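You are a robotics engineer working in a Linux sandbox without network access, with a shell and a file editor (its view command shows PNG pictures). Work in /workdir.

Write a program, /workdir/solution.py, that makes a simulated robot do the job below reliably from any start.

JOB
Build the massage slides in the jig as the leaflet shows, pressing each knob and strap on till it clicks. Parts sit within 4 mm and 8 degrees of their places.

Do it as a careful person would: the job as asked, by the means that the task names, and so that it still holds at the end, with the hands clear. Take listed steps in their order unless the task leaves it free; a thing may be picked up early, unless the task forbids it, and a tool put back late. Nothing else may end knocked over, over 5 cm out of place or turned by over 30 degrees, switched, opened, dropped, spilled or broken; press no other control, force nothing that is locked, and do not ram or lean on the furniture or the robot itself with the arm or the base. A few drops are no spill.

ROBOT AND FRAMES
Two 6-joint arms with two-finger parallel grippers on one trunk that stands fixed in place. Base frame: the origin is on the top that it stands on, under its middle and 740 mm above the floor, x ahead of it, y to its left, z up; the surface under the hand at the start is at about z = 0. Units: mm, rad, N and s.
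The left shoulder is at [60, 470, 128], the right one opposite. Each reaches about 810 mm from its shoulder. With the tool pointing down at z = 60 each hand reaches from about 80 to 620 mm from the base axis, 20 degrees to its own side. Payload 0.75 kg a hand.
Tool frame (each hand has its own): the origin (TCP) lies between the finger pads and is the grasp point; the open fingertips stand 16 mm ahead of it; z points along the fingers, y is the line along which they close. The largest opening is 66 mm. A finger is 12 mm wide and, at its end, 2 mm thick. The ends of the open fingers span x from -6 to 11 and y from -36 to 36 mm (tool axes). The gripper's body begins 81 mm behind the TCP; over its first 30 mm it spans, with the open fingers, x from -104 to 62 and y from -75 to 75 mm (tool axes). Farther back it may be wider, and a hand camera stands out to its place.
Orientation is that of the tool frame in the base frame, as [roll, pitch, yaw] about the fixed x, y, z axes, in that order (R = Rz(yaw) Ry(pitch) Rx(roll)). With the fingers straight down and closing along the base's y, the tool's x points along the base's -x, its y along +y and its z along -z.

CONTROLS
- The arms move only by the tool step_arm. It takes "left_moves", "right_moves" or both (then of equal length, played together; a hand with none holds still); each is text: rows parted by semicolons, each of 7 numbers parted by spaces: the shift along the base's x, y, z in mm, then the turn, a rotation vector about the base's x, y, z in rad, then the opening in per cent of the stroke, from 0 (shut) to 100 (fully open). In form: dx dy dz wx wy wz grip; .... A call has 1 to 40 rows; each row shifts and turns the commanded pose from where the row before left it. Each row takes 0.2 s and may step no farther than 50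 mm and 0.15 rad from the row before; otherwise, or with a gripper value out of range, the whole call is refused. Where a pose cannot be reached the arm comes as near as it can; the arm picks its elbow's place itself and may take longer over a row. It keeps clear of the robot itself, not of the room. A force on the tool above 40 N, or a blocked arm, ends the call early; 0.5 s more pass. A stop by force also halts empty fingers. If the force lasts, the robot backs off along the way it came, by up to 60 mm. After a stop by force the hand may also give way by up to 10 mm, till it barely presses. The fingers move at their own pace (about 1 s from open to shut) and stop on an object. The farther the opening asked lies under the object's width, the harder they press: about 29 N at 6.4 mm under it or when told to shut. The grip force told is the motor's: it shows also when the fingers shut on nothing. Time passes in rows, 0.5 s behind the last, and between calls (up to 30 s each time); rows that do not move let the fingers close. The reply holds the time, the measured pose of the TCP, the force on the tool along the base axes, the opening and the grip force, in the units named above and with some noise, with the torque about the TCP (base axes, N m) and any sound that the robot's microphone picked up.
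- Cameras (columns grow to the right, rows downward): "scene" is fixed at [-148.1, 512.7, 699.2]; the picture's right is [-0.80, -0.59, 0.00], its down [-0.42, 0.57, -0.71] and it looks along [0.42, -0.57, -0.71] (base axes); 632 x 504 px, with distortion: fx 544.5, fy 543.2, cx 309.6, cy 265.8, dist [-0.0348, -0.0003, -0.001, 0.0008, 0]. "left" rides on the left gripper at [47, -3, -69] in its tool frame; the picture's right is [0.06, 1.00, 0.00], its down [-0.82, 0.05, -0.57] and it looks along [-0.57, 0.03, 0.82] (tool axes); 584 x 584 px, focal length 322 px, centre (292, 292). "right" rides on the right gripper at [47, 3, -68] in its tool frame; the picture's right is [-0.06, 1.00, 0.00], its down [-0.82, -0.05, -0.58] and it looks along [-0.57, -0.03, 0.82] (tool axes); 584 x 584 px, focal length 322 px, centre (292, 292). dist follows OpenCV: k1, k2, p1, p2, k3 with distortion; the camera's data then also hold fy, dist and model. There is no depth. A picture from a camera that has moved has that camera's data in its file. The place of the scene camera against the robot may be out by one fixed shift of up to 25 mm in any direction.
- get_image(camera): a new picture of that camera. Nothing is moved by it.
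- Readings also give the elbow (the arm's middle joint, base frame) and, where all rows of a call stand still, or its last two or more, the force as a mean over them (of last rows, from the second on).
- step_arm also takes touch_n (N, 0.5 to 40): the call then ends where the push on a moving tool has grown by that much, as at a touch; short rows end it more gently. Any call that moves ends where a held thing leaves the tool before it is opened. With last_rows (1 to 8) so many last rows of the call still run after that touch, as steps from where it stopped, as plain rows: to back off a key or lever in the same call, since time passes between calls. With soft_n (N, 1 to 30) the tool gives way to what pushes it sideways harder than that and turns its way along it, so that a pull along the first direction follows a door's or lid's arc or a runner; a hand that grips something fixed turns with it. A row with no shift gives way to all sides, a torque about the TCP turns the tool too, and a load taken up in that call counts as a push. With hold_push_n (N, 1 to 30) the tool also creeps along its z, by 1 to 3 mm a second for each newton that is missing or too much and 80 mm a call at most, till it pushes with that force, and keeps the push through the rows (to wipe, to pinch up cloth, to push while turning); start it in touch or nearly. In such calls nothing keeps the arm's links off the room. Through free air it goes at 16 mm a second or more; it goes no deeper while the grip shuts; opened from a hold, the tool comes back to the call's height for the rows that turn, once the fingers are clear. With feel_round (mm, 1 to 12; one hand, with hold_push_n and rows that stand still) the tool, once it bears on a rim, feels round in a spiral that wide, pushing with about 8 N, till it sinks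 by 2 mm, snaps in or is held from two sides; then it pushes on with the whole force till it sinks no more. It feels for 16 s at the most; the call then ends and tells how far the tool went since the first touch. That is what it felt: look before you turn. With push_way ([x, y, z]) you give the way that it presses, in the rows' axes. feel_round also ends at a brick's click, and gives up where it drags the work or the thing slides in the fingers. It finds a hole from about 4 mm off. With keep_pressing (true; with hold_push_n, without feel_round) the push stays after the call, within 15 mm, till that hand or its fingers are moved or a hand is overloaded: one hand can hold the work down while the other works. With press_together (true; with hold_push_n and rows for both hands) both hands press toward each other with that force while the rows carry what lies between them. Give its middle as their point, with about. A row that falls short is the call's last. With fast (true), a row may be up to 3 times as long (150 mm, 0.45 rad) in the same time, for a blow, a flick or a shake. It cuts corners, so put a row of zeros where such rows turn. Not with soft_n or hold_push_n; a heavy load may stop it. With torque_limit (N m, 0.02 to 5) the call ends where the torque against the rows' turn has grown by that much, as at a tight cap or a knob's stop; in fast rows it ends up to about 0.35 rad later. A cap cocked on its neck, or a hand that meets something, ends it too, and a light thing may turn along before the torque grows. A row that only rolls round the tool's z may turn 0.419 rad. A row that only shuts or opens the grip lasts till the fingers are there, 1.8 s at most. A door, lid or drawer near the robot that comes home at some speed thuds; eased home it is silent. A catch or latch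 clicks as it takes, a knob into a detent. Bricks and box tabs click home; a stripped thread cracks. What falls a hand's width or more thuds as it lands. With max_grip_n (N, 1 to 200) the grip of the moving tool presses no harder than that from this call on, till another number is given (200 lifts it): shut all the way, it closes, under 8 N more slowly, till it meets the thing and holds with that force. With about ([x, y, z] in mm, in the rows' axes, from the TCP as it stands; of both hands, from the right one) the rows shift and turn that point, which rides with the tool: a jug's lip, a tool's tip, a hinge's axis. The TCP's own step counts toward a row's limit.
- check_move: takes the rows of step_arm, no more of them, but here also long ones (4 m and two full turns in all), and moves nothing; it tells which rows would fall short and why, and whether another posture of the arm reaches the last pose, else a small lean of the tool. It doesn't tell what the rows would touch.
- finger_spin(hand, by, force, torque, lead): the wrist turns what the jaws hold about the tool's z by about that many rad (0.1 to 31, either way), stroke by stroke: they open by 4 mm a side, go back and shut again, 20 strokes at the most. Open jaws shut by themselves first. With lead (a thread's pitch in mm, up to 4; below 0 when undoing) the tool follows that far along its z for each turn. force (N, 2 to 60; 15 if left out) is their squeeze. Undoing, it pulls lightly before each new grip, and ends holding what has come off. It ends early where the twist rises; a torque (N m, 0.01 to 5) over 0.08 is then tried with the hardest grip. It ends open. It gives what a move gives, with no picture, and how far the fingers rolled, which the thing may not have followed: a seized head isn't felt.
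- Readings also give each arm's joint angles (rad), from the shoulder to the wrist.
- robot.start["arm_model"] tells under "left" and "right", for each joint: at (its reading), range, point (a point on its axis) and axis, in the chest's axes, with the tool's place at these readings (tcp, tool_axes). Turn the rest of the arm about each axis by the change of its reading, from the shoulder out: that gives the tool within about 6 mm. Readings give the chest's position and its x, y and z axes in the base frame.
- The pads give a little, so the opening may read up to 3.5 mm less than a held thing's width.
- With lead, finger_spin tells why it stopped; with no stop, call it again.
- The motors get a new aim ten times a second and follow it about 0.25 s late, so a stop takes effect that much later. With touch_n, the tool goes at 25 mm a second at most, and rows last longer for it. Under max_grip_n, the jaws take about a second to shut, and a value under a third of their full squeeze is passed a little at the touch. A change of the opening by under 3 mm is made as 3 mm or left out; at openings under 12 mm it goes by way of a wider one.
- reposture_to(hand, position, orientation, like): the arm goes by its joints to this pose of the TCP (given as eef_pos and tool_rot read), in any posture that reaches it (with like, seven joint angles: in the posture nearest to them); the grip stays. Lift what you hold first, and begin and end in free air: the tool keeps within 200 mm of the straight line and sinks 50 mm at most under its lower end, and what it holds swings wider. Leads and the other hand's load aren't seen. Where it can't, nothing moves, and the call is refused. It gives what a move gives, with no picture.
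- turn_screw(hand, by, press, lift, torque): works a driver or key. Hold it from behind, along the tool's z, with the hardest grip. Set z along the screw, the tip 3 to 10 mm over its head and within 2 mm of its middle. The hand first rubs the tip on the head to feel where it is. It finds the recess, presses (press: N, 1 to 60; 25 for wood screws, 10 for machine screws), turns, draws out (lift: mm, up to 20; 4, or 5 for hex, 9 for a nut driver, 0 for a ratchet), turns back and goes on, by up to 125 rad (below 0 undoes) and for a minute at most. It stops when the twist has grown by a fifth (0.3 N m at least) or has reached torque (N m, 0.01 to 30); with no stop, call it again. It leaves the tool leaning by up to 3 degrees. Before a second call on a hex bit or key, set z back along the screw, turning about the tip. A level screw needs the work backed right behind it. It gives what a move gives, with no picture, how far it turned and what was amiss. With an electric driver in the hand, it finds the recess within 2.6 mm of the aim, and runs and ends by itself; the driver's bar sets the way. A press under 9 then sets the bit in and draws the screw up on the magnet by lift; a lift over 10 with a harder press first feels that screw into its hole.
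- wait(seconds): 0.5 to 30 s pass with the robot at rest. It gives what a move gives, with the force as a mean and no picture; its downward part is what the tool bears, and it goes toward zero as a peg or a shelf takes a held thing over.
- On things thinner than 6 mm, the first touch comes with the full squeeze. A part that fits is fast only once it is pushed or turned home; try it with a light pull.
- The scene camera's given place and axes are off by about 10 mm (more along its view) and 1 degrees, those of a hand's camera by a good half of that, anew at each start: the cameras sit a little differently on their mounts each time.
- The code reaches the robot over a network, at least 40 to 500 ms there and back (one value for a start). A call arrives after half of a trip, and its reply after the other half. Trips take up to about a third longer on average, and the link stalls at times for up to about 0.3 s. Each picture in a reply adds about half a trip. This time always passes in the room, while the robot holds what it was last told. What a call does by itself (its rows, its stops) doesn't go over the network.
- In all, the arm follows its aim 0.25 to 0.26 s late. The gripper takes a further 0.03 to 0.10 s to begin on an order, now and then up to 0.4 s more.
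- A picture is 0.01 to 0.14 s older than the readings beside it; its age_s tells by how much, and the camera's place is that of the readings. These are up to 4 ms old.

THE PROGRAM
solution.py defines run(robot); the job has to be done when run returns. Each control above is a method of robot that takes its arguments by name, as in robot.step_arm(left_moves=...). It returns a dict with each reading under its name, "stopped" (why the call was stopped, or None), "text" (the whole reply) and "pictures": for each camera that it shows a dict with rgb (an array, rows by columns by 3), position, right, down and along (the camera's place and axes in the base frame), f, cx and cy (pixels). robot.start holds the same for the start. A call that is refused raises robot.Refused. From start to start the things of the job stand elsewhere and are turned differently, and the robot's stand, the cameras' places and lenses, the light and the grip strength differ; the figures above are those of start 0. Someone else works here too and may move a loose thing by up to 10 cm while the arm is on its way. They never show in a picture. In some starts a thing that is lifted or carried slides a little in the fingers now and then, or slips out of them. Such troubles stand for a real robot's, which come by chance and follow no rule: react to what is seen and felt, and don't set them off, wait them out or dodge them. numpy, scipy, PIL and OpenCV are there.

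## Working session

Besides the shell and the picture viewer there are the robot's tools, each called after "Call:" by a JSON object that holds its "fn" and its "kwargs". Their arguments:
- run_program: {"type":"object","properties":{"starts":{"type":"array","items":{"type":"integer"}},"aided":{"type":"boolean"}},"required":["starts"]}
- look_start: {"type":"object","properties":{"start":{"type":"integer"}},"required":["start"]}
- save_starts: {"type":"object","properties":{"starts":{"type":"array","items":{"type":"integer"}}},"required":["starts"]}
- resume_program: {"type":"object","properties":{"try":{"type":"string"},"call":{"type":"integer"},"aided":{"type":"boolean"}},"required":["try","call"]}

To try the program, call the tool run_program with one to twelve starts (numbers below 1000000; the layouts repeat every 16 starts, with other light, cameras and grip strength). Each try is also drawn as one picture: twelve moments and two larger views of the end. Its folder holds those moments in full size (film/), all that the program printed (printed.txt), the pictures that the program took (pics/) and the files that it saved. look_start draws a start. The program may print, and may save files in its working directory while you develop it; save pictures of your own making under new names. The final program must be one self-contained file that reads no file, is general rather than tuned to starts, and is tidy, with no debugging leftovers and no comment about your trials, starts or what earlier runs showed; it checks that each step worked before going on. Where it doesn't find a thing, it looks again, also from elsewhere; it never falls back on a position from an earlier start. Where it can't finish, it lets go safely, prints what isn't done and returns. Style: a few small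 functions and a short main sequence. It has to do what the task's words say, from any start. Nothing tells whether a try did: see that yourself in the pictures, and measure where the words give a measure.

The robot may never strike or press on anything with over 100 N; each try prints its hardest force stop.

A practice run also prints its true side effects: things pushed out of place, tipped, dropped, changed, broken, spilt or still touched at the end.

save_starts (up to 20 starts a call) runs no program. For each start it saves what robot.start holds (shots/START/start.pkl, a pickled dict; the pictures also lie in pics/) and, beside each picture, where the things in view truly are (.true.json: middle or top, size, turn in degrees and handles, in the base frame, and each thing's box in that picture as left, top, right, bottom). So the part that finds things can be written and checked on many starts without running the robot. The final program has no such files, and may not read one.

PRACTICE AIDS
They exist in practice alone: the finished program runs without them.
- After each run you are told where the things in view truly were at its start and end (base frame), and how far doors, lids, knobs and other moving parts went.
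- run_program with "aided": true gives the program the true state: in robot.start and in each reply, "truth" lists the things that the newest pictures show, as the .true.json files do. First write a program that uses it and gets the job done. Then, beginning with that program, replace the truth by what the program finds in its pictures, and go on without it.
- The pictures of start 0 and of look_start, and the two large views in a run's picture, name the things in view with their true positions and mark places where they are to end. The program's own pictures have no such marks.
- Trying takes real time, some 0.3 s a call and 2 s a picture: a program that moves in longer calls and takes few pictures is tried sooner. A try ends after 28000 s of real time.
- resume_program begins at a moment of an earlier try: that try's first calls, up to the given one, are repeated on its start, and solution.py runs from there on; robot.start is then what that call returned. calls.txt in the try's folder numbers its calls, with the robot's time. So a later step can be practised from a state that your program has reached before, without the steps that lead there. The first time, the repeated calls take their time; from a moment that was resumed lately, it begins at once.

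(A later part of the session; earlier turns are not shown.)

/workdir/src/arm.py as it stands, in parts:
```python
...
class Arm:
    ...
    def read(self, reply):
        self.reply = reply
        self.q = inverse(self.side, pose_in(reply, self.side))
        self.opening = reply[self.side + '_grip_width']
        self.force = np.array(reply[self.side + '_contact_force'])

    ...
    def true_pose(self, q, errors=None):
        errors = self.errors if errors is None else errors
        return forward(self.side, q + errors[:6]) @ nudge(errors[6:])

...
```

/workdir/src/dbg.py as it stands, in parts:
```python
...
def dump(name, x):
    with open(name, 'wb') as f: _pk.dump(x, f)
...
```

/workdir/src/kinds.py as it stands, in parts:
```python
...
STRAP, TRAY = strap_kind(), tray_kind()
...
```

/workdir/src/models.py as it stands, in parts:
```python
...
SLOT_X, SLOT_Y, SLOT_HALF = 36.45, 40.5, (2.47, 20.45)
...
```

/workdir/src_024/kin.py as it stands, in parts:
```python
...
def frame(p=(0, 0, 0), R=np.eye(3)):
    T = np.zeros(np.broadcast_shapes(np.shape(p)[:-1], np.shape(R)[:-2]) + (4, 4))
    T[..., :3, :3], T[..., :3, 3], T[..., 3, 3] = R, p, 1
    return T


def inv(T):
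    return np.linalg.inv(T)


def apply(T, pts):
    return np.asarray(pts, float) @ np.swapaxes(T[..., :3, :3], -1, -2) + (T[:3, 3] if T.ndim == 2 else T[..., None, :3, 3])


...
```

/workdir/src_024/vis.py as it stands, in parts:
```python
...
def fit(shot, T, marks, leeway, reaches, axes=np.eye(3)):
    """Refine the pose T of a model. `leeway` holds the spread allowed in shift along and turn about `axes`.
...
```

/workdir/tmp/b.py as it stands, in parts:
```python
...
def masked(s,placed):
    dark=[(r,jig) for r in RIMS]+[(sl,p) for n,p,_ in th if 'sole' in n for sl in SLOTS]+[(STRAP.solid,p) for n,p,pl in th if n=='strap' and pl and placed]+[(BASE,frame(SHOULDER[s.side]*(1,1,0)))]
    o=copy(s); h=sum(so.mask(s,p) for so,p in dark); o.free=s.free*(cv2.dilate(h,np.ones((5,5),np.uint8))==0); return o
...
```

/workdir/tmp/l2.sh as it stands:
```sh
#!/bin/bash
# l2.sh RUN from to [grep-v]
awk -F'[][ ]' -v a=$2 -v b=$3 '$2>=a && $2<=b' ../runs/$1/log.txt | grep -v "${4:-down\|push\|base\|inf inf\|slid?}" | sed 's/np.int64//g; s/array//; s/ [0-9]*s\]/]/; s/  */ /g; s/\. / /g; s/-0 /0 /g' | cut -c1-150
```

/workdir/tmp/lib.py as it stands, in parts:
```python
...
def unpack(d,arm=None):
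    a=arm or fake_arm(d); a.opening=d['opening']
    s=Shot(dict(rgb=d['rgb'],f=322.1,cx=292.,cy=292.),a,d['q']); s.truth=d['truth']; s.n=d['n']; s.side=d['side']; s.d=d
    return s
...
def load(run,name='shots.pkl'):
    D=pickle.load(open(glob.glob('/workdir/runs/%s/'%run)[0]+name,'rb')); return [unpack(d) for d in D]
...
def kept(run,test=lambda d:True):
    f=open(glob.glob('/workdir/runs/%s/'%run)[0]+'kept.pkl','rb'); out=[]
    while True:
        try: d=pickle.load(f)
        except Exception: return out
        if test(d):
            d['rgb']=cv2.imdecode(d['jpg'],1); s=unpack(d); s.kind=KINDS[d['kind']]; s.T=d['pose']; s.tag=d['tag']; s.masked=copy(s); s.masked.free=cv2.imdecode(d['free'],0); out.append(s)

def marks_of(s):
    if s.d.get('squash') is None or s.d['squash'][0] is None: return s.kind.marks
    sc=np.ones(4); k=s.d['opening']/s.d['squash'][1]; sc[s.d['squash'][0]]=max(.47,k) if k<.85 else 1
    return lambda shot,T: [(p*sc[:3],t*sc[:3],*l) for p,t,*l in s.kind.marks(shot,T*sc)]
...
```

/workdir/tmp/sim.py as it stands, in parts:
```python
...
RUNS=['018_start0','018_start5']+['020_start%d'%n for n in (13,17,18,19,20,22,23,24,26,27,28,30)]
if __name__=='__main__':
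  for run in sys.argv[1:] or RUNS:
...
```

```bash
cd /workdir/tmp; cat > t16.py <<'EOF'
from lib import *
import re
def joints(r):
    f=open(r+'/joints.pkl','rb'); J={}
    while True:
        try: j=pickle.load(f)
        except Exception: return J
        J[j['n']]=j
A=[]
for r in sorted(glob.glob('../runs/02[0345]_*')):
    run=r.split('/')[-1]
    L=open(r+'/log.txt').read().split('\n'); J=joints(r)
    S=kept(run,lambda d:d['tag']=='held' and d['kind']=='strap' and d['squash'][0] is not None)
    if not S: continue
    B={s.n:s.T for s in kept(run,lambda d:d['tag']=='base' and d['n']>=S[0].n)}
    for i,s in enumerate(S):
        nxt=[l for l in L if l.startswith('[%d '%(s.n+1))]
        if not any('down 15.5' in l for l in nxt) or s.n not in B: continue
        after=[]
        for l in L:
            m=re.match(r'\[(\d+) ',l)
            if m and int(m[1])>s.n:
                if not ('down' in l or 'push' in l or 'said' in l): break
                after.append((int(m[1]),l))
        calls=[n for n,l in after if 'said' not in l and n in J]
        d=dict(s.d); del d['rgb'],d['truth']
        prev=dict(S[i-1].d); del prev['rgb'],prev['truth']
        A.append(dict(run=run,n=s.n,d=d,prev=prev,base=B[s.n],tools=[s.arm.true_pose(J[n]['q']) for n in calls],F=[J[n]['force'] for n in calls],snap=any('snap' in l for n,l in after)))
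pickle.dump(A,open('straps.pkl','wb')); print(len(A))
EOF
python3 t16.py; cat > t17.py <<'EOF'
from lib import *
A=pickle.load(open('straps.pkl','rb'))
def shot_of(d):
    d=dict(d,rgb=cv2.imdecode(d['jpg'],1),truth=None); s=unpack(d); s.kind=STRAP; s.T=d['pose']; s.masked=copy(s); s.masked.free=cv2.imdecode(d['free'],0); return s
def tabs(a,held):
    goal=a['base']@frame((0,SLOT_Y,0))
    P=np.array([apply(inv(goal)@T@held,[(-36.5,0,-13),(36.5,0,-13)]) for T in a['tools']])
    if P[0,0,0]>0: P=P*(-1,-1,1)
    return P-[(-36.5,0,0),(36.5,0,0)]
if __name__=='__main__':
  rows=[]
  for a in A:
    s=shot_of(a['d']); m=marks_of(s); R=s.tool[:3,:3]
    f1=fit(s.masked,s.T,m,(3,3,3,.06,.06,.06),(8,6,5,4,3,3,2,2),R)
    P0,P1=(tabs(a,inv(s.tool)@T) for T in (s.T,f1.pose)); Fz=np.array(a['F'])[:,2]
    h=P0[:,:,2].mean(1)+13; stuck=Fz[h>6].max(); k=1
    rows.append((stuck,'%s %d F%2.0f %s | old dx %s dy %s | new dx %s dy %s dz %s | stop %s'%(a['run'][2:].replace('_start','/'),a['n'],stuck,'snap' if a['snap'] else 'NO',P0[k,:,0].round(1),P0[k,:,1].round(1),P1[k,:,0].round(1),P1[k,:,1].round(1),P1[k,:,2].round(1),P1[np.where(h>6,Fz,-99).argmax(),:,2].round(1) if stuck>9 else '')))
  for r in sorted(rows): print(r[1])
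EOF
python3 t17.py | sed 's/  */ /g; s/\[ /[/g; s/ \]/]/g'
```

```text
83
3/35 722 F 0 snap | old dx [-1.6 -1.6] dy [1.2 1.4] | new dx [-1.9 -1.9] dy [1.4 1.4] dz [-1.2 -2.8] | stop 
3/39 653 F 1 snap | old dx [0.2 0.2] dy [-0.5 -0.4] | new dx [0.1 0.1] dy [-0.5 0.2] dz [3.3 2.5] | stop 
5/78 1027 F 1 NO | old dx [0.9 0.9] dy [0.4 0.2] | new dx [-0.4 -0.4] dy [-2.5 -3.] dz [2.1 1.8] | stop 
5/71 887 F 1 snap | old dx [0.8 0.8] dy [0.1 0.4] | new dx [-1.2 -1.3] dy [0.1 0.4] dz [3.9 -0.8] | stop 
5/78 1129 F 3 snap | old dx [-0.3 -0.3] dy [0.6 0.7] | new dx [-1. -1.1] dy [0.2 0.9] dz [1.7 -1.1] | stop 
0/19 748 F 3 snap | old dx [-0.7 -0.7] dy [-0.6 -0.7] | new dx [0.1 0.1] dy [-0.7 -0.6] dz [-0.6 2.2] | stop 
0/23 670 F 3 snap | old dx [0.2 0.2] dy [-0.8 -0.6] | new dx [1. 1.] dy [-0.7 -0.4] dz [-0.3 1.8] | stop 
0/19 683 F 3 snap | old dx [-0.3 -0.3] dy [-0.2 -0.2] | new dx [0.4 0.4] dy [-0.1 -0.2] dz [-0.2 2.6] | stop 
3/34 767 F 3 snap | old dx [0.3 0.3] dy [1. 1.] | new dx [1. 0.9] dy [0.5 0.5] dz [0.3 3.5] | stop 
5/67 1303 F 3 snap | old dx [1.4 1.4] dy [-1.1 -1.] | new dx [0.8 0.8] dy [-1.3 -0.7] dz [3.6 2.3] | stop 
3/41 687 F 3 snap | old dx [-0.8 -0.8] dy [0.7 0.5] | new dx [-0.9 -0.9] dy [0.3 0.7] dz [2.4 1.7] | stop 
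5/64 1032 F 3 snap | old dx [-0.7 -0.7] dy [0.6 0.7] | new dx [-0.5 -0.5] dy [0.6 0.6] dz [0. 0.4] | stop 
3/45 744 F 3 snap | old dx [0.2 0.2] dy [-0.9 -0.7] | new dx [0.4 0.4] dy [-0.3 -0.3] dz [-0.7 -0.1] | stop 
5/71 721 F 3 snap | old dx [0.2 0.2] dy [0. -0.] | new dx [0.4 0.4] dy [-0.1 -0.1] dz [-0.1 0.3] | stop 
5/69 828 F 3 snap | old dx [0.6 0.6] dy [-1.5 -1.3] | new dx [0.7 0.7] dy [-1.7 -1.7] dz [-0.6 -0.2] | stop 
5/76 850 F 3 snap | old dx [-0.1 -0.1] dy [0.6 0.4] | new dx [-0.1 -0.1] dy [-0.1 0.1] dz [2.3 1.5] | stop 
3/32 698 F 4 snap | old dx [0.1 0.1] dy [0.1 0.1] | new dx [1.2 1.1] dy [0.2 0.1] dz [-0.7 2.1] | stop 
4/62 1255 F 4 snap | old dx [-0.3 -0.3] dy [0.6 0.6] | new dx [0.2 0.2] dy [0.5 0.3] dz [0.8 1.9] | stop 
5/76 788 F 4 snap | old dx [0.5 0.5] dy [-0.3 -0.4] | new dx [0.7 0.7] dy [-0.4 -0.5] dz [0.6 1.2] | stop 
5/77 850 F 4 snap | old dx [-0.6 -0.6] dy [-0.7 -0.7] | new dx [0.6 0.6] dy [-0.8 -0.2] dz [-0.7 2.7] | stop 
3/41 622 F 4 snap | old dx [-0.7 -0.7] dy [1.1 1.1] | new dx [-0.3 -0.4] dy [1.1 1.4] dz [0.1 1.5] | stop 
0/20 768 F 4 snap | old dx [-0.3 -0.3] dy [-0.2 -0.2] | new dx [0.2 0.1] dy [0.2 0.8] dz [2.1 3.5] | stop 
4/55 1028 F 4 snap | old dx [0.5 0.5] dy [0.6 0.7] | new dx [0.3 0.3] dy [0.7 1.1] dz [2.3 1.4] | stop 
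4/59 750 F 4 snap | old dx [-0.8 -0.8] dy [-1.1 -1.] | new dx [-0.3 -0.3] dy [-1.2 -0.8] dz [-2.3 -1.2] | stop 
5/73 792 F 4 snap | old dx [-0.3 -0.3] dy [-1.1 -1.1] | new dx [-0. -0.] dy [-1.3 -0.9] dz [-0.3 0.1] | stop 
0/23 757 F 4 snap | old dx [-0.1 -0.1] dy [0.8 1.] | new dx [-0.1 -0.1] dy [0.9 1.1] dz [1.4 0.5] | stop 
0/24 692 F 4 snap | old dx [-1. -1.] dy [-0.4 -0.3] | new dx [-0.4 -0.4] dy [-0.1 0.4] dz [2.4 3.9] | stop 
3/46 726 F 4 snap | old dx [0.2 0.2] dy [0.2 -0.2] | new dx [0.5 0.5] dy [0.4 -0.1] dz [0.7 1.9] | stop 
5/69 913 F 4 snap | old dx [-0.6 -0.6] dy [0.6 0.3] | new dx [-0.2 -0.2] dy [0.6 0.4] dz [0.6 1.5] | stop 
4/51 1001 F 4 snap | old dx [-1. -1.] dy [1.1 1.2] | new dx [-0.2 -0.3] dy [0.7 0.9] dz [-0.1 1.3] | stop 
0/18 717 F 5 snap | old dx [-1.4 -1.4] dy [0.9 1.] | new dx [-1.3 -1.3] dy [1.3 1.3] dz [0.6 0.4] | stop 
3/37 651 F 5 snap | old dx [0.4 0.4] dy [0.8 0.5] | new dx [1.4 1.3] dy [0.5 -0.4] dz [-0.9 2.] | stop 
3/45 682 F 5 snap | old dx [-0.6 -0.6] dy [1.2 1.3] | new dx [-0.8 -0.8] dy [0.6 1.] dz [2.6 0.7] | stop 
4/54 774 F 5 snap | old dx [-0.2 -0.2] dy [-0.6 -0.4] | new dx [0. 0.] dy [-0.8 -0.3] dz [1.3 1.8] | stop 
0/27 639 F 5 snap | old dx [0.4 0.4] dy [-1.6 -1.7] | new dx [0.1 0.1] dy [-1.7 -2.] dz [1.9 0.9] | stop 
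4/62 1335 F 5 snap | old dx [-0.1 -0.1] dy [0.8 0.8] | new dx [-0.3 -0.3] dy [0.3 0.5] dz [2.2 0.8] | stop 
0/18 780 F 5 snap | old dx [-0.3 -0.3] dy [-0.8 -0.5] | new dx [-0.6 -0.6] dy [-0.9 -0.6] dz [1.2 0.1] | stop 
5/64 1163 F 6 snap | old dx [0.7 0.7] dy [-0.3 -0.2] | new dx [0.9 0.9] dy [-0.3 -0.1] dz [0.4 1.3] | stop 
5/73 717 F 6 snap | old dx [0.4 0.4] dy [-0.5 -0.3] | new dx [0.7 0.7] dy [-0.4 -0.2] dz [0.4 1.7] | stop 
4/53 588 F 7 snap | old dx [-0.9 -0.9] dy [0.6 0.6] | new dx [-1.1 -1.1] dy [0.7 1.] dz [0.7 0.6] | stop 
3/47 679 F 7 snap | old dx [0.3 0.3] dy [1.8 1.9] | new dx [-1.7 -1.9] dy [0.9 2.7] dz [5. 0.9] | stop 
0/17 675 F 7 snap | old dx [0.3 0.3] dy [-0.4 -0.4] | new dx [0.3 0.3] dy [-0.1 0.2] dz [0.8 1.3] | stop 
0/26 790 F 8 snap | old dx [1.8 1.8] dy [-0.8 -0.6] | new dx [1.4 1.4] dy [-3.7 -2.9] dz [2.4 0.8] | stop 
5/70 1030 F 8 snap | old dx [-0.1 -0.1] dy [0.6 0.5] | new dx [0.1 0.1] dy [0.1 0.3] dz [0.5 1.5] | stop 
5/78 844 F 8 snap | old dx [-0.4 -0.4] dy [-0.3 -0.6] | new dx [-0.5 -0.6] dy [0.2 -0.3] dz [2.6 1.5] | stop 
5/77 786 F 9 snap | old dx [-0.4 -0.4] dy [1.5 1.4] | new dx [1. 0.9] dy [0.7 2.1] dz [-0.5 2.3] | stop 
0/30 721 F 9 snap | old dx [0.1 0.1] dy [-1.4 -1.3] | new dx [0.7 0.7] dy [-1.5 -1.3] dz [-0.6 2.5] | stop [-5.9 -2.9]
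0/13 670 F10 snap | old dx [-0.2 -0.2] dy [-0. -0.2] | new dx [0.2 0.2] dy [0.6 -0.4] dz [0.9 1.1] | stop [-2.6 -2.]
3/37 567 F10 snap | old dx [0.3 0.3] dy [-0.1 0.2] | new dx [0.1 0.1] dy [0.1 0.5] dz [1.5 0.7] | stop [1.5 0.7]
3/47 739 F10 snap | old dx [0.8 0.8] dy [-0.8 -0.6] | new dx [0.8 0.8] dy [-0.9 -0.7] dz [1.4 1.2] | stop [0.7 0.5]
5/67 1215 F10 NO | old dx [-1.3 -1.3] dy [1.1 0.7] | new dx [-0.7 -0.8] dy [1.1 0.6] dz [-0.3 2.5] | stop [-2. 1.2]
0/27 707 F10 snap | old dx [-0.8 -0.8] dy [-1.1 -1.] | new dx [-1.5 -1.6] dy [-1.4 -0.9] dz [3. -0.5] | stop [-2.1 -5.9]
3/42 702 F11 snap | old dx [0.3 0.3] dy [0.1 0.2] | new dx [0.1 0.1] dy [-0.4 -0.] dz [1.9 0.8] | stop [0.8 -0.1]
4/51 1063 F11 snap | old dx [-0.4 -0.4] dy [0.4 0.4] | new dx [-0.2 -0.2] dy [0.5 0.7] dz [0.8 1.6] | stop [0.5 1.4]
0/24 636 F11 snap | old dx [-1.6 -1.6] dy [-0.9 -0.7] | new dx [-1.8 -1.8] dy [-0.7 -0.6] dz [1. 0.4] | stop [-2.5 -3.1]
0/22 764 F12 snap | old dx [-1.2 -1.2] dy [0.4 0.3] | new dx [-2.1 -2.4] dy [-0.4 -0.4] dz [6.5 -0.1] | stop [2.1 -5.3]
5/67 1223 F12 snap | old dx [0.4 0.4] dy [0.1 0.5] | new dx [1.2 1.2] dy [0.2 0.] dz [1. 3.3] | stop [-1. 1.3]
0/22 692 F12 snap | old dx [-0.6 -0.6] dy [0.5 0.5] | new dx [-0.5 -0.5] dy [1.1 0.8] dz [-0.3 -0.3] | stop [-2.3 -1.8]
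3/34 757 F12 NO | old dx [0.5 0.5] dy [0.3 0.3] | new dx [1.3 1.2] dy [-0.3 -0.2] dz [0.1 4.6] | stop [-1.9 2.1]
3/47 668 F12 NO | old dx [-1.3 -1.3] dy [-1.7 -1.4] | new dx [-2.5 -2.5] dy [-2.8 -1.2] dz [4.2 1.2] | stop [1.1 -3.8]
5/70 1091 F12 snap | old dx [-0.5 -0.5] dy [0.5 0.4] | new dx [-0.8 -0.8] dy [1.6 0.1] dz [-0.2 -1.2] | stop [-3.5 -4.]
3/39 646 F13 NO | old dx [1.6 1.6] dy [-0.5 -0.5] | new dx [1.5 1.5] dy [-0.5 -0.] dz [1.3 1.] | stop [1.1 0.6]
0/17 761 F13 snap | old dx [-1.8 -1.8] dy [0.7 0.6] | new dx [-1.2 -1.3] dy [0.9 0.4] dz [-3.5 -1.7] | stop [-5. -2.7]
4/59 693 F13 snap | old dx [0.4 0.4] dy [-0.5 -0.3] | new dx [0.1 0.1] dy [-0.2 -0.2] dz [1.2 0.2] | stop [1.2 0.1]
5/78 1016 F13 NO | old dx [-1. -1.] dy [-0.4 -0.1] | new dx [-0.8 -0.8] dy [-1.3 -0.9] dz [0.9 1.8] | stop [-1.1 -0.1]
3/39 739 F13 snap | old dx [0.2 0.2] dy [0.2 0.3] | new dx [0.2 0.1] dy [-0.3 0.1] dz [1.6 0.5] | stop [0.8 -0.2]
3/32 785 F14 snap | old dx [-1. -1.] dy [0.6 0.6] | new dx [-0.7 -0.7] dy [0.7 0.6] dz [0.3 1.2] | stop [-3.5 -2.2]
4/55 1107 F14 snap | old dx [1.2 1.2] dy [-0.2 -0.] | new dx [1. 1.] dy [-0.1 0.3] dz [0.3 -0.1] | stop [-3.5 -4.2]
0/26 726 F14 snap | old dx [0.7 0.7] dy [-0.1 0.1] | new dx [0.4 0.4] dy [-0.2 -0.5] dz [1.9 1.] | stop [-2.7 -3.8]
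3/42 643 F14 snap | old dx [0. 0.] dy [-0.3 -0.6] | new dx [-0.1 -0.1] dy [-0.7 -0.7] dz [1.7 0.9] | stop [-0.1 -0.7]
3/47 661 F15 NO | old dx [-0.1 -0.1] dy [0.3 0.2] | new dx [-1.1 -1.2] dy [-0.5 0.1] dz [3.7 1.3] | stop [1. -1.1]
3/34 750 F15 NO | old dx [-0.6 -0.6] dy [-0.3 -0.] | new dx [-0.2 -0.3] dy [-0.5 -0.2] dz [1.2 3.5] | stop [-1.5 1.1]
0/20 682 F15 snap | old dx [0.1 0.1] dy [-0.3 -0.1] | new dx [0.1 0.1] dy [0.3 0.7] dz [0.9 0.9] | stop [-0.2 -0.1]
5/67 1208 F15 NO | old dx [-0.4 -0.4] dy [-0.2 -0.2] | new dx [0.3 0.2] dy [-0.3 -0.4] dz [-0. 2.5] | stop [-1.7 1.5]
5/78 1009 F16 NO | old dx [0.2 0.2] dy [0.1 0.2] | new dx [0.4 0.3] dy [-2.4 -1.4] dz [-0.2 2.4] | stop [-2.1 0.4]
5/77 779 F16 NO | old dx [1.2 1.2] dy [0.3 0.6] | new dx [1.4 1.4] dy [-0.5 0.4] dz [0.1 1.1] | stop [-1. 0.]
3/35 658 F16 snap | old dx [-1. -1.] dy [0.9 1.1] | new dx [-2.1 -2.1] dy [1. 1.] dz [3.6 0.8] | stop [3.6 0.8]
5/78 1022 F16 NO | old dx [-0.2 -0.2] dy [0. 0.2] | new dx [-1. -1.] dy [-3.3 -3.3] dz [0.7 2.4] | stop [0.6 2.3]
3/47 654 F17 NO | old dx [0.4 0.4] dy [1.3 0.7] | new dx [0.4 0.4] dy [0.8 0.5] dz [1.7 1.4] | stop [0. -0.3]
3/34 684 F17 snap | old dx [-0.7 -0.7] dy [0.3 0.3] | new dx [-0.1 -0.1] dy [-0.2 -0.2] dz [-0. 3.2] | stop [-5.9 -2.2]
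0/30 635 F18 NO | old dx [-0.1 -0.1] dy [-0.1 0.2] | new dx [-1. -1.1] dy [2.8 1.8] dz [2.8 0.2] | stop [0.1 -2.6]
3/46 641 F21 snap | old dx [0.3 0.3] dy [0.5 0.2] | new dx [-1.3 -1.3] dy [3.2 3.6] dz [3.7 0.9] | stop [-1.2 -4.7]
5/65 698 F24 NO | old dx [-0.2 -0.2] dy [0.8 0.8] | new dx [0.2 0.1] dy [4.5 4.4] dz [1.9 5.6] | stop [-3.3 0.]
```

```bash
cd /workdir/tmp
./l2.sh 025_start67 712 745 "inf inf\|hunt" | head -50; echo; ./l2.sh 025_start70 635 912 "inf inf\|hunt\|down\|slid?\|base\|push" | cut -c1-125 | head -100
```

```text
[712] gripped 18.5 [ 1.2 -3.3 9.5] [-0.03 0.32 1.01 0 -0.01 0.01]
[714] held 0.88 [-0.31 0.04 -0.19 0 0 0 ] [ 2.45 0.12 19.12] open 18.5
[716] held 0.93 [-0.03 0.29 0 0 0 0 ] [ 2.74 0.17 19.12] open 18.5
[716] base 0.98 125 [ 2.55 1.08 0.59 -0.01 0 -0.01]
[718] held 0.82 [ 0.07 -0.06 0 0 0 0 ] [ 2.67 0.22 19.12] open 18.5
[718] base 1.0 122 [ 0.02 0.26 -0.53 0 0 0 ]
[719] down 9.5 [ 1.17 -0.93 9.17] [-1.3 2 2.3]
[720] down 7.5 [ 0.18 -0.7 8.94] [ 1.2 -4.1 2.3]
[721] down 5.0 [0.26 0.4 4.56] [ 1.7 -3.4 3.1]
[722] down 2.5 [0.46 0.4 4.06] [-1.3 3.8 0.8]
[723] down 0.0 [0.48 0.37 3.46] [ 1.2 -2.5 2.6]
[724] push [0.44 0.51 0.86] [ 0.7 -1.6 8.9]
[725] push [0.47 0.37 0.66] [ 2.5 -5.1 13.5]
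[725] DROP [263.0, -45.2, 52.9] 18.5
[728] push [-2.14 3 -7.05] [-2.4 4.5 10.4]
[729] push [-2.14 3 -7.05] [-2.4 4.6 14.4]
[730] push [-2.15 3 -7.15] [-0.9 0.4 19.3]
[731] push [-2.15 2.9 -7.25] [-0.1 -2.5 25.6]
[732] push [-2.18 2.89 -7.23] [-3 7 24.6]
[733] push [-2.18 2.89 -7.33] [ 1 -4.7 34.3]
[733] TROUBLE the green knob did not click
[736] said: ['heard: pop']
[736] DROP [183.6, 45.9, 74.3] 18.4

[635] TROUBLE the right arm was stopped
[644] found white knob [379.14 -65.17 8.15] up 0.0 1.0 80 truth (([-3.14, 0.17, -0.15]), 89)
[646] found white knob [379.25 -65.05 8.17] up 0.0 0.96 77 truth (([-3.25, 0.05, -0.17]), 89)
[646] plan white knob 702 cost 3.21 16.26 grip ((0), (8)) to 364 [396.11 163.3 8.15] -150.0
[651] lying white knob 0.77 44 [ 0.03 6.82 8.39 1.73 0 0 ] truth (([-3.02, 0.2 , -0.15]), 89)
[651] TROUBLE the white knob has been moved
[656] found white knob [379.23 -65.03 8.17] up 0.0 1.0 80 truth (([-3.23, 0.03, -0.17]), 89)
[656] plan white knob 702 cost 4.08 15.72 grip ((1), (6)) to 510 [ 226.47 -594.12 8.15] -60.0
[659] lying white knob 0.89 77 [ 0.01 0.92 -0.02 -0.01 0 0 ] truth (([-4.13, 0.45, -0.16]), 89)
[661] bears [ 0.8 0.8 13.3] [-0.03 -0.18 3.33 0 0 0.01]
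[663] gripped 14.7 [2.8 1.9 8 ] [-0.19 5.8 -3.5 -0.01 0 0 ]
[665] held 1.0 [ 0.92 0.5 -2.95 0.02 -0.7 0.01] [10.87 0.29 16.35] open 14.7
[668] held 0.98 [-0.11 0.14 -0.13 0.01 0.01 0 ] [11.04 0.44 16.35] open 14.7
[679] lying white knob 0.13 11 [ 0.01 2.76 1.62 -0.01 0 0 ] truth (([-9.89, -5.24, -2.55]), 157)
[679] TROUBLE the white knob is not where it was
[681] found white knob [ 235.24 -609.5 8.15] up 0.0 0.82 63 truth (([-11.24, 4.5 , -1.15]), 157)
[683] found white knob [ 236.02 -608.47 7.05] up 1.0 0.71 54 truth (([-12.02, 3.47, -0.05]), 157)
[683] plan white knob 2 cost 0.11 0.57 grip ((1), (0)) to 1 [ 403.06 -126.24 29.69] -89.35
[685] lying white knob 0.69 55 [ 0.08 -0.22 0.01 0 0 0.01] truth (([-12.1 , 3.68, -0.06]), 157)
[688] gripped 15.0 [ 0.3 -0.6 4.6] [-0.13 0.66 0.17 0 0 0 ]
[690] held 0.19 [-2.7 1.8 -1.5 0 0 0 ] [ 5.66 -2.27 21.23] open 15.0
[690] TROUBLE the white knob does not sit well in the fingers
[696] DROP [233.5, -602.7, 38.3] 15.0
[706] found white knob [ 234.68 -604.6 7.03] up -1.0 0.97 152 truth (([-11.68, 2.6 , -0.03]), 180)
[708] found white knob [ 235.11 -604.8 7 ] up -1.0 1.0 156 truth (([-12.11, 2.8 , 0 ]), 180)
[708] plan white knob 702 cost 2.0 16.66 grip ((1), (7)) to 585 [ 143.89 -643.75 8.15] 30.0
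[711] lying white knob 0.78 58 [-0.09 11.85 5.93 0.4 -1.53 0.4 ] truth (([-5.6 , 11 , -1.13]), 180)
[711] TROUBLE the white knob has been moved
[714] TROUBLE the white knob is not where it was
[729] found white knob [ 234.85 -605.01 7.03] up -1.0 0.97 152 truth (([-11.85, 3.01, -0.03]), 180)
[731] found white knob [ 235.27 -604.86 7.01] up -1.0 0.98 153 truth (([-12.27, 2.86, -0.01]), 180)
[731] plan white knob 702 cost 2.37 17.31 grip ((1), (7)) to 287 [ 270 -567.27 8.15] 90.0
[734] lying white knob 0.57 50 [ 5.68 -2.69 0 0 0 -0.01] truth (([-17.92, 0.12, 0 ]), 180)
[734] TROUBLE the white knob is not where it was
[737] found white knob [ 234.84 -604.72 7.04] up -1.0 1.0 156 truth (([-11.84, 2.72, -0.04]), 180)
[739] found white knob [ 234.74 -604.5 7 ] up -1.0 1.0 156 truth (([-11.74, 2.5 , 0 ]), 180)
[739] plan white knob 702 cost 1.28 18.66 grip ((1), (8)) to 149 [ 473.52 -714.12 8.15] -120.0
[741] lying white knob 0.99 154 [ 0.55 -0.24 0.05 0 0 -0.01] truth (([-12.3 , 2.27, 0.05]), 180)
[744] gripped 13.8 [ 3 -1.2 4.6] [ 0.56 0.44 0.59 0 0 0 ]
[746] held 0.77 [-0.29 -0.79 1.56 -0.01 -0.05 -0.01] [ 5.8 0.05 11.15] open 13.8
[749] held 0.86 [-0.71 -0.73 6.71 -0.12 0.23 0.01] [ 3.13 -0.11 15.57] open 13.8
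[760] lying white knob 0.68 109 [-0.24 0.76 -8.99 0.17 0.04 0 ] truth (([-13.53, -1.65, 0.82]), 90)
[762] found white knob [ 473.91 -714.21 8.13] up -0.0 0.97 75 truth (([-11.91, -0.79, -0.13]), 90)
[762] plan white knob 702 cost 3.68 7.92 grip ((1), (4)) to 173 [ 390 -560.22 0 ] 0.0
[764] lying white knob 0.49 39 [0.03 1.39 8.73 0.02 0 0 ] truth (([-9.26, 7.62, -0.1 ]), 90)
[764] TROUBLE the white knob is not where it was
[766] found white knob [ 474.22 -714.38 8.14] up 0.0 0.97 78 truth (([-12.22, -0.62, -0.14]), 90)
[768] found white knob [ 473.79 -714.36 8.13] up -0.0 0.97 70 truth (([-11.79, -0.64, -0.13]), 90)
[768] plan white knob 702 cost 2.48 8.97 grip ((1), (4)) to 275 [ 230 -600.22 0 ] 0.0
[770] lying white knob 0.57 46 [ 0.02 0.99 12.94 0.01 0 0 ] truth (([-6.94, 11.39, -0.11]), 90)
[770] TROUBLE the white knob is not where it was
[784] found white knob [ 474.02 -714.37 8.14] up -0.0 0.99 74 truth (([-12.02, -0.63, -0.14]), 90)
[786] found white knob [ 473.6 -714.45 8.12] up -0.0 1.0 73 truth (([-11.6 , -0.55, -0.12]), 90)
[786] plan white knob 702 cost 2.2 9.59 grip ((1), (3)) to 94 [ 470 -720.22 0 ] 0.0
[788] lying white knob 0.91 75 [ 0.05 2.75 0.81 -0.02 0 0 ] truth (([-13.83, 1.44, -0.07]), 90)
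[792] gripped 0.0 [ 8.3 -8.3 -1.8] [ 1.91 -0.78 -1.76 -0.01 -0.01 0 ]
[792] TROUBLE the fingers shut beside the white knob
[798] found white knob [ 477.98 -704.64 8.14] up 0.0 0.87 73 truth (([-11.98, -0.36, -0.14]), 90)
[800] found white knob [ 478.06 -704.36 8.13] up 0.0 0.82 66 truth (([-12.06, -0.64, -0.13]), 90)
[800] plan white knob 702 cost 2.84 8.94 grip ((1), (3)) to 374 [ 110 -720.22 0 ] 0.0
[802] lying white knob 1.0 82 [ 0.06 1.76 2.05 0.05 0 0 ] truth (([-13.31, 1.51, -0.07]), 90)
[806] gripped 0.0 [ 6.3 -5.3 -2 ] [ 0.2 -0.17 -1.04 0 0 0 ]
[806] TROUBLE the fingers shut beside the white knob
[812] found white knob [ 487.74 -673.79 7.03] up -1.0 0.99 154 truth (([-10.74, 0.79, -0.03]), 180)
[814] found white knob [ 488.67 -672.74 7 ] up -1.0 1.0 156 truth (([-11.67, -0.26, 0 ]), 180)
[814] plan white knob 702 cost 1.83 17.21 grip ((1), (8)) to 499 [ 76.11 -676.7 8.15] -150.0
[816] lying white knob 0.94 147 [ 0.19 -0.65 0.04 0 0 -0.02] truth (([-11.91, -0.89, 0.04]), 180)
[820] gripped 14.7 [ 7.4 -2 -0.1] [ 0.54 0.05 0.37 0.01 0 0.01]
[822] held 0.98 [-0.74 0.73 5.99 -0.02 -0.02 0 ] [ 3.14 -0.02 14.02] open 14.7
[825] held 0.99 [-0.05 0.21 8.19 -0.23 -0.22 0 ] [-1.28 -0.1 20.92] open 14.7
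[827] said: ['stopped in row 2 (right hand): the force on the tool passed its limit at 43 N (the readings are from after the 
[831] DROP [434.6, -672.9, 75.5] 14.7
[841] found white knob [ 440.81 -681.26 7.03] up -1.0 1.0 156 truth (([-11.81, 0.26, -0.03]), 180)
[843] found white knob [ 441.49 -681.06 7.01] up -1.0 0.93 145 truth (([-12.49, 0.06, -0.01]), 180)
[843] plan white knob 702 cost 1.88 18.31 grip ((1), (7)) to 7 [ 117.05 -680.22 8.15] 180.0
[845] lying white knob 0.59 52 [ 5.63 -6.83 0.03 0 0 0 ] truth (([-18.11, -6.79, 0.02]), 180)
[845] TROUBLE the white knob is not where it was
[847] found white knob [ 440.9 -681.13 7.03] up -1.0 0.93 145 truth (([-11.9 , 0.13, -0.03]), 180)
[849] found white knob [ 441.27 -681.16 7.01] up -1.0 1.0 156 truth (([-12.27, 0.16, -0.01]), 180)
[849] plan white knob 702 cost 1.62 19.75 grip ((1), (8)) to 38 [ 156.11 -636.7 8.15] -150.0
[851] lying white knob 0.99 154 [ 0.67 1.93 0.03 0 0 0 ] truth (([-12.98, 2.08, 0.02]), 180)
[855] gripped 14.4 [-0.6 -0.4 2.9] [-0.54 -0.34 3.24 0 0.01 0 ]
[857] held 0.78 [ 0.02 -1.74 0.91 0.05 0 0 ] [ 7.17 -0.04 10.35] open 14.4
[860] held 0.86 [-0.07 -3.99 4.42 -0.35 0.03 0.03] [ 6.97 -0.12 14.51] open 14.4
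[871] lying white knob 0.45 72 [ 1.39 0.01 5.14 0 -0.09 0 ] truth (([-5.53, 7.71, 1.81]), 116)
[871] TROUBLE the white knob is not where it was
[873] found white knob [ 154.24 -640.12 8.15] up 0.0 0.82 67 truth (([-13.24, 4.12, -0.15]), 116)
[875] found white knob [ 152.98 -641.66 8.14] up 0.0 0.76 61 truth (([-11.98, 5.66, -0.14]), 116)
[875] plan white knob 702 cost 1.48 9.28 grip ((1), (3)) to 100 [ 70 -680.22 0 ] 0.0
[877] lying white knob 0.74 61 [ 0.01 0.03 2.2 -0.05 0 0 ] truth (([-10.15, 6.94, -0.13]), 116)
[880] gripped 14.1 [-1.8 -1.2 5.6] [ 0.34 -0.84 0.77 0 0 0 ]
[882] held 0.88 [ 5.34 -0.49 -1.67 -0.01 0.2 0 ] [ 5.31 -0.08 25.26] open 14.1
[885] held 1.0 [-4.34 -0.21 -0.44 0 0.3 0.01] [ 7.59 -0.25 21.54] open 14.1
[886] said: ['stopped in row 7 (right hand): the force on the tool passed its limit at 48 N (the readings are from after the 
[902] found white knob [ 156.65 -648.01 8.13] up 0.0 0.85 68 truth (([-11.65, 6.01, -0.13]), 90)
[902] plan white knob 702 cost 2.36 7.3 grip ((1), (4)) to 649 [ 70 -680.22 0 ] 0.0
[905] lying white knob 0.68 54 [ 0.01 -1.65 9.99 0.05 0 0 ] truth (([-1.98, 9.22, -0.11]), 90)
[910] gripped 0.0 [-1.3 -1.7 2.7] [-0.15 0.13 1.76 0 0 0 ]
[910] TROUBLE the fingers shut beside the white knob
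```

```bash
cd /workdir; wc -l src/*.py; cat b.sh build.sh
```

```text
   224 src/arm.py
    44 src/calib.py
     2 src/cfg.py
    66 src/dbg.py
    19 src/dev.py
    64 src/exp1.py
    23 src/exp2.py
    19 src/exp3.py
    92 src/exp4.py
    27 src/exp5.py
    18 src/exp6.py
    40 src/exp7.py
    44 src/exp8.py
    99 src/kin.py
   204 src/kinds.py
    92 src/models.py
   107 src/plan.py
   207 src/vis.py
   268 src/work.py
   277 src/world.py
  1936 total
#!/bin/bash
cd /workdir; ./build.sh kin vis models arm kinds calib plan world work dbg cfg dev
#!/bin/bash
# usage: build.sh part1 part2 ...
cd /workdir; for p in "$@"; do cat src/$p.py; done > solution.py; python3 -c "import ast;ast.parse(open('/workdir/solution.py').read())"
```

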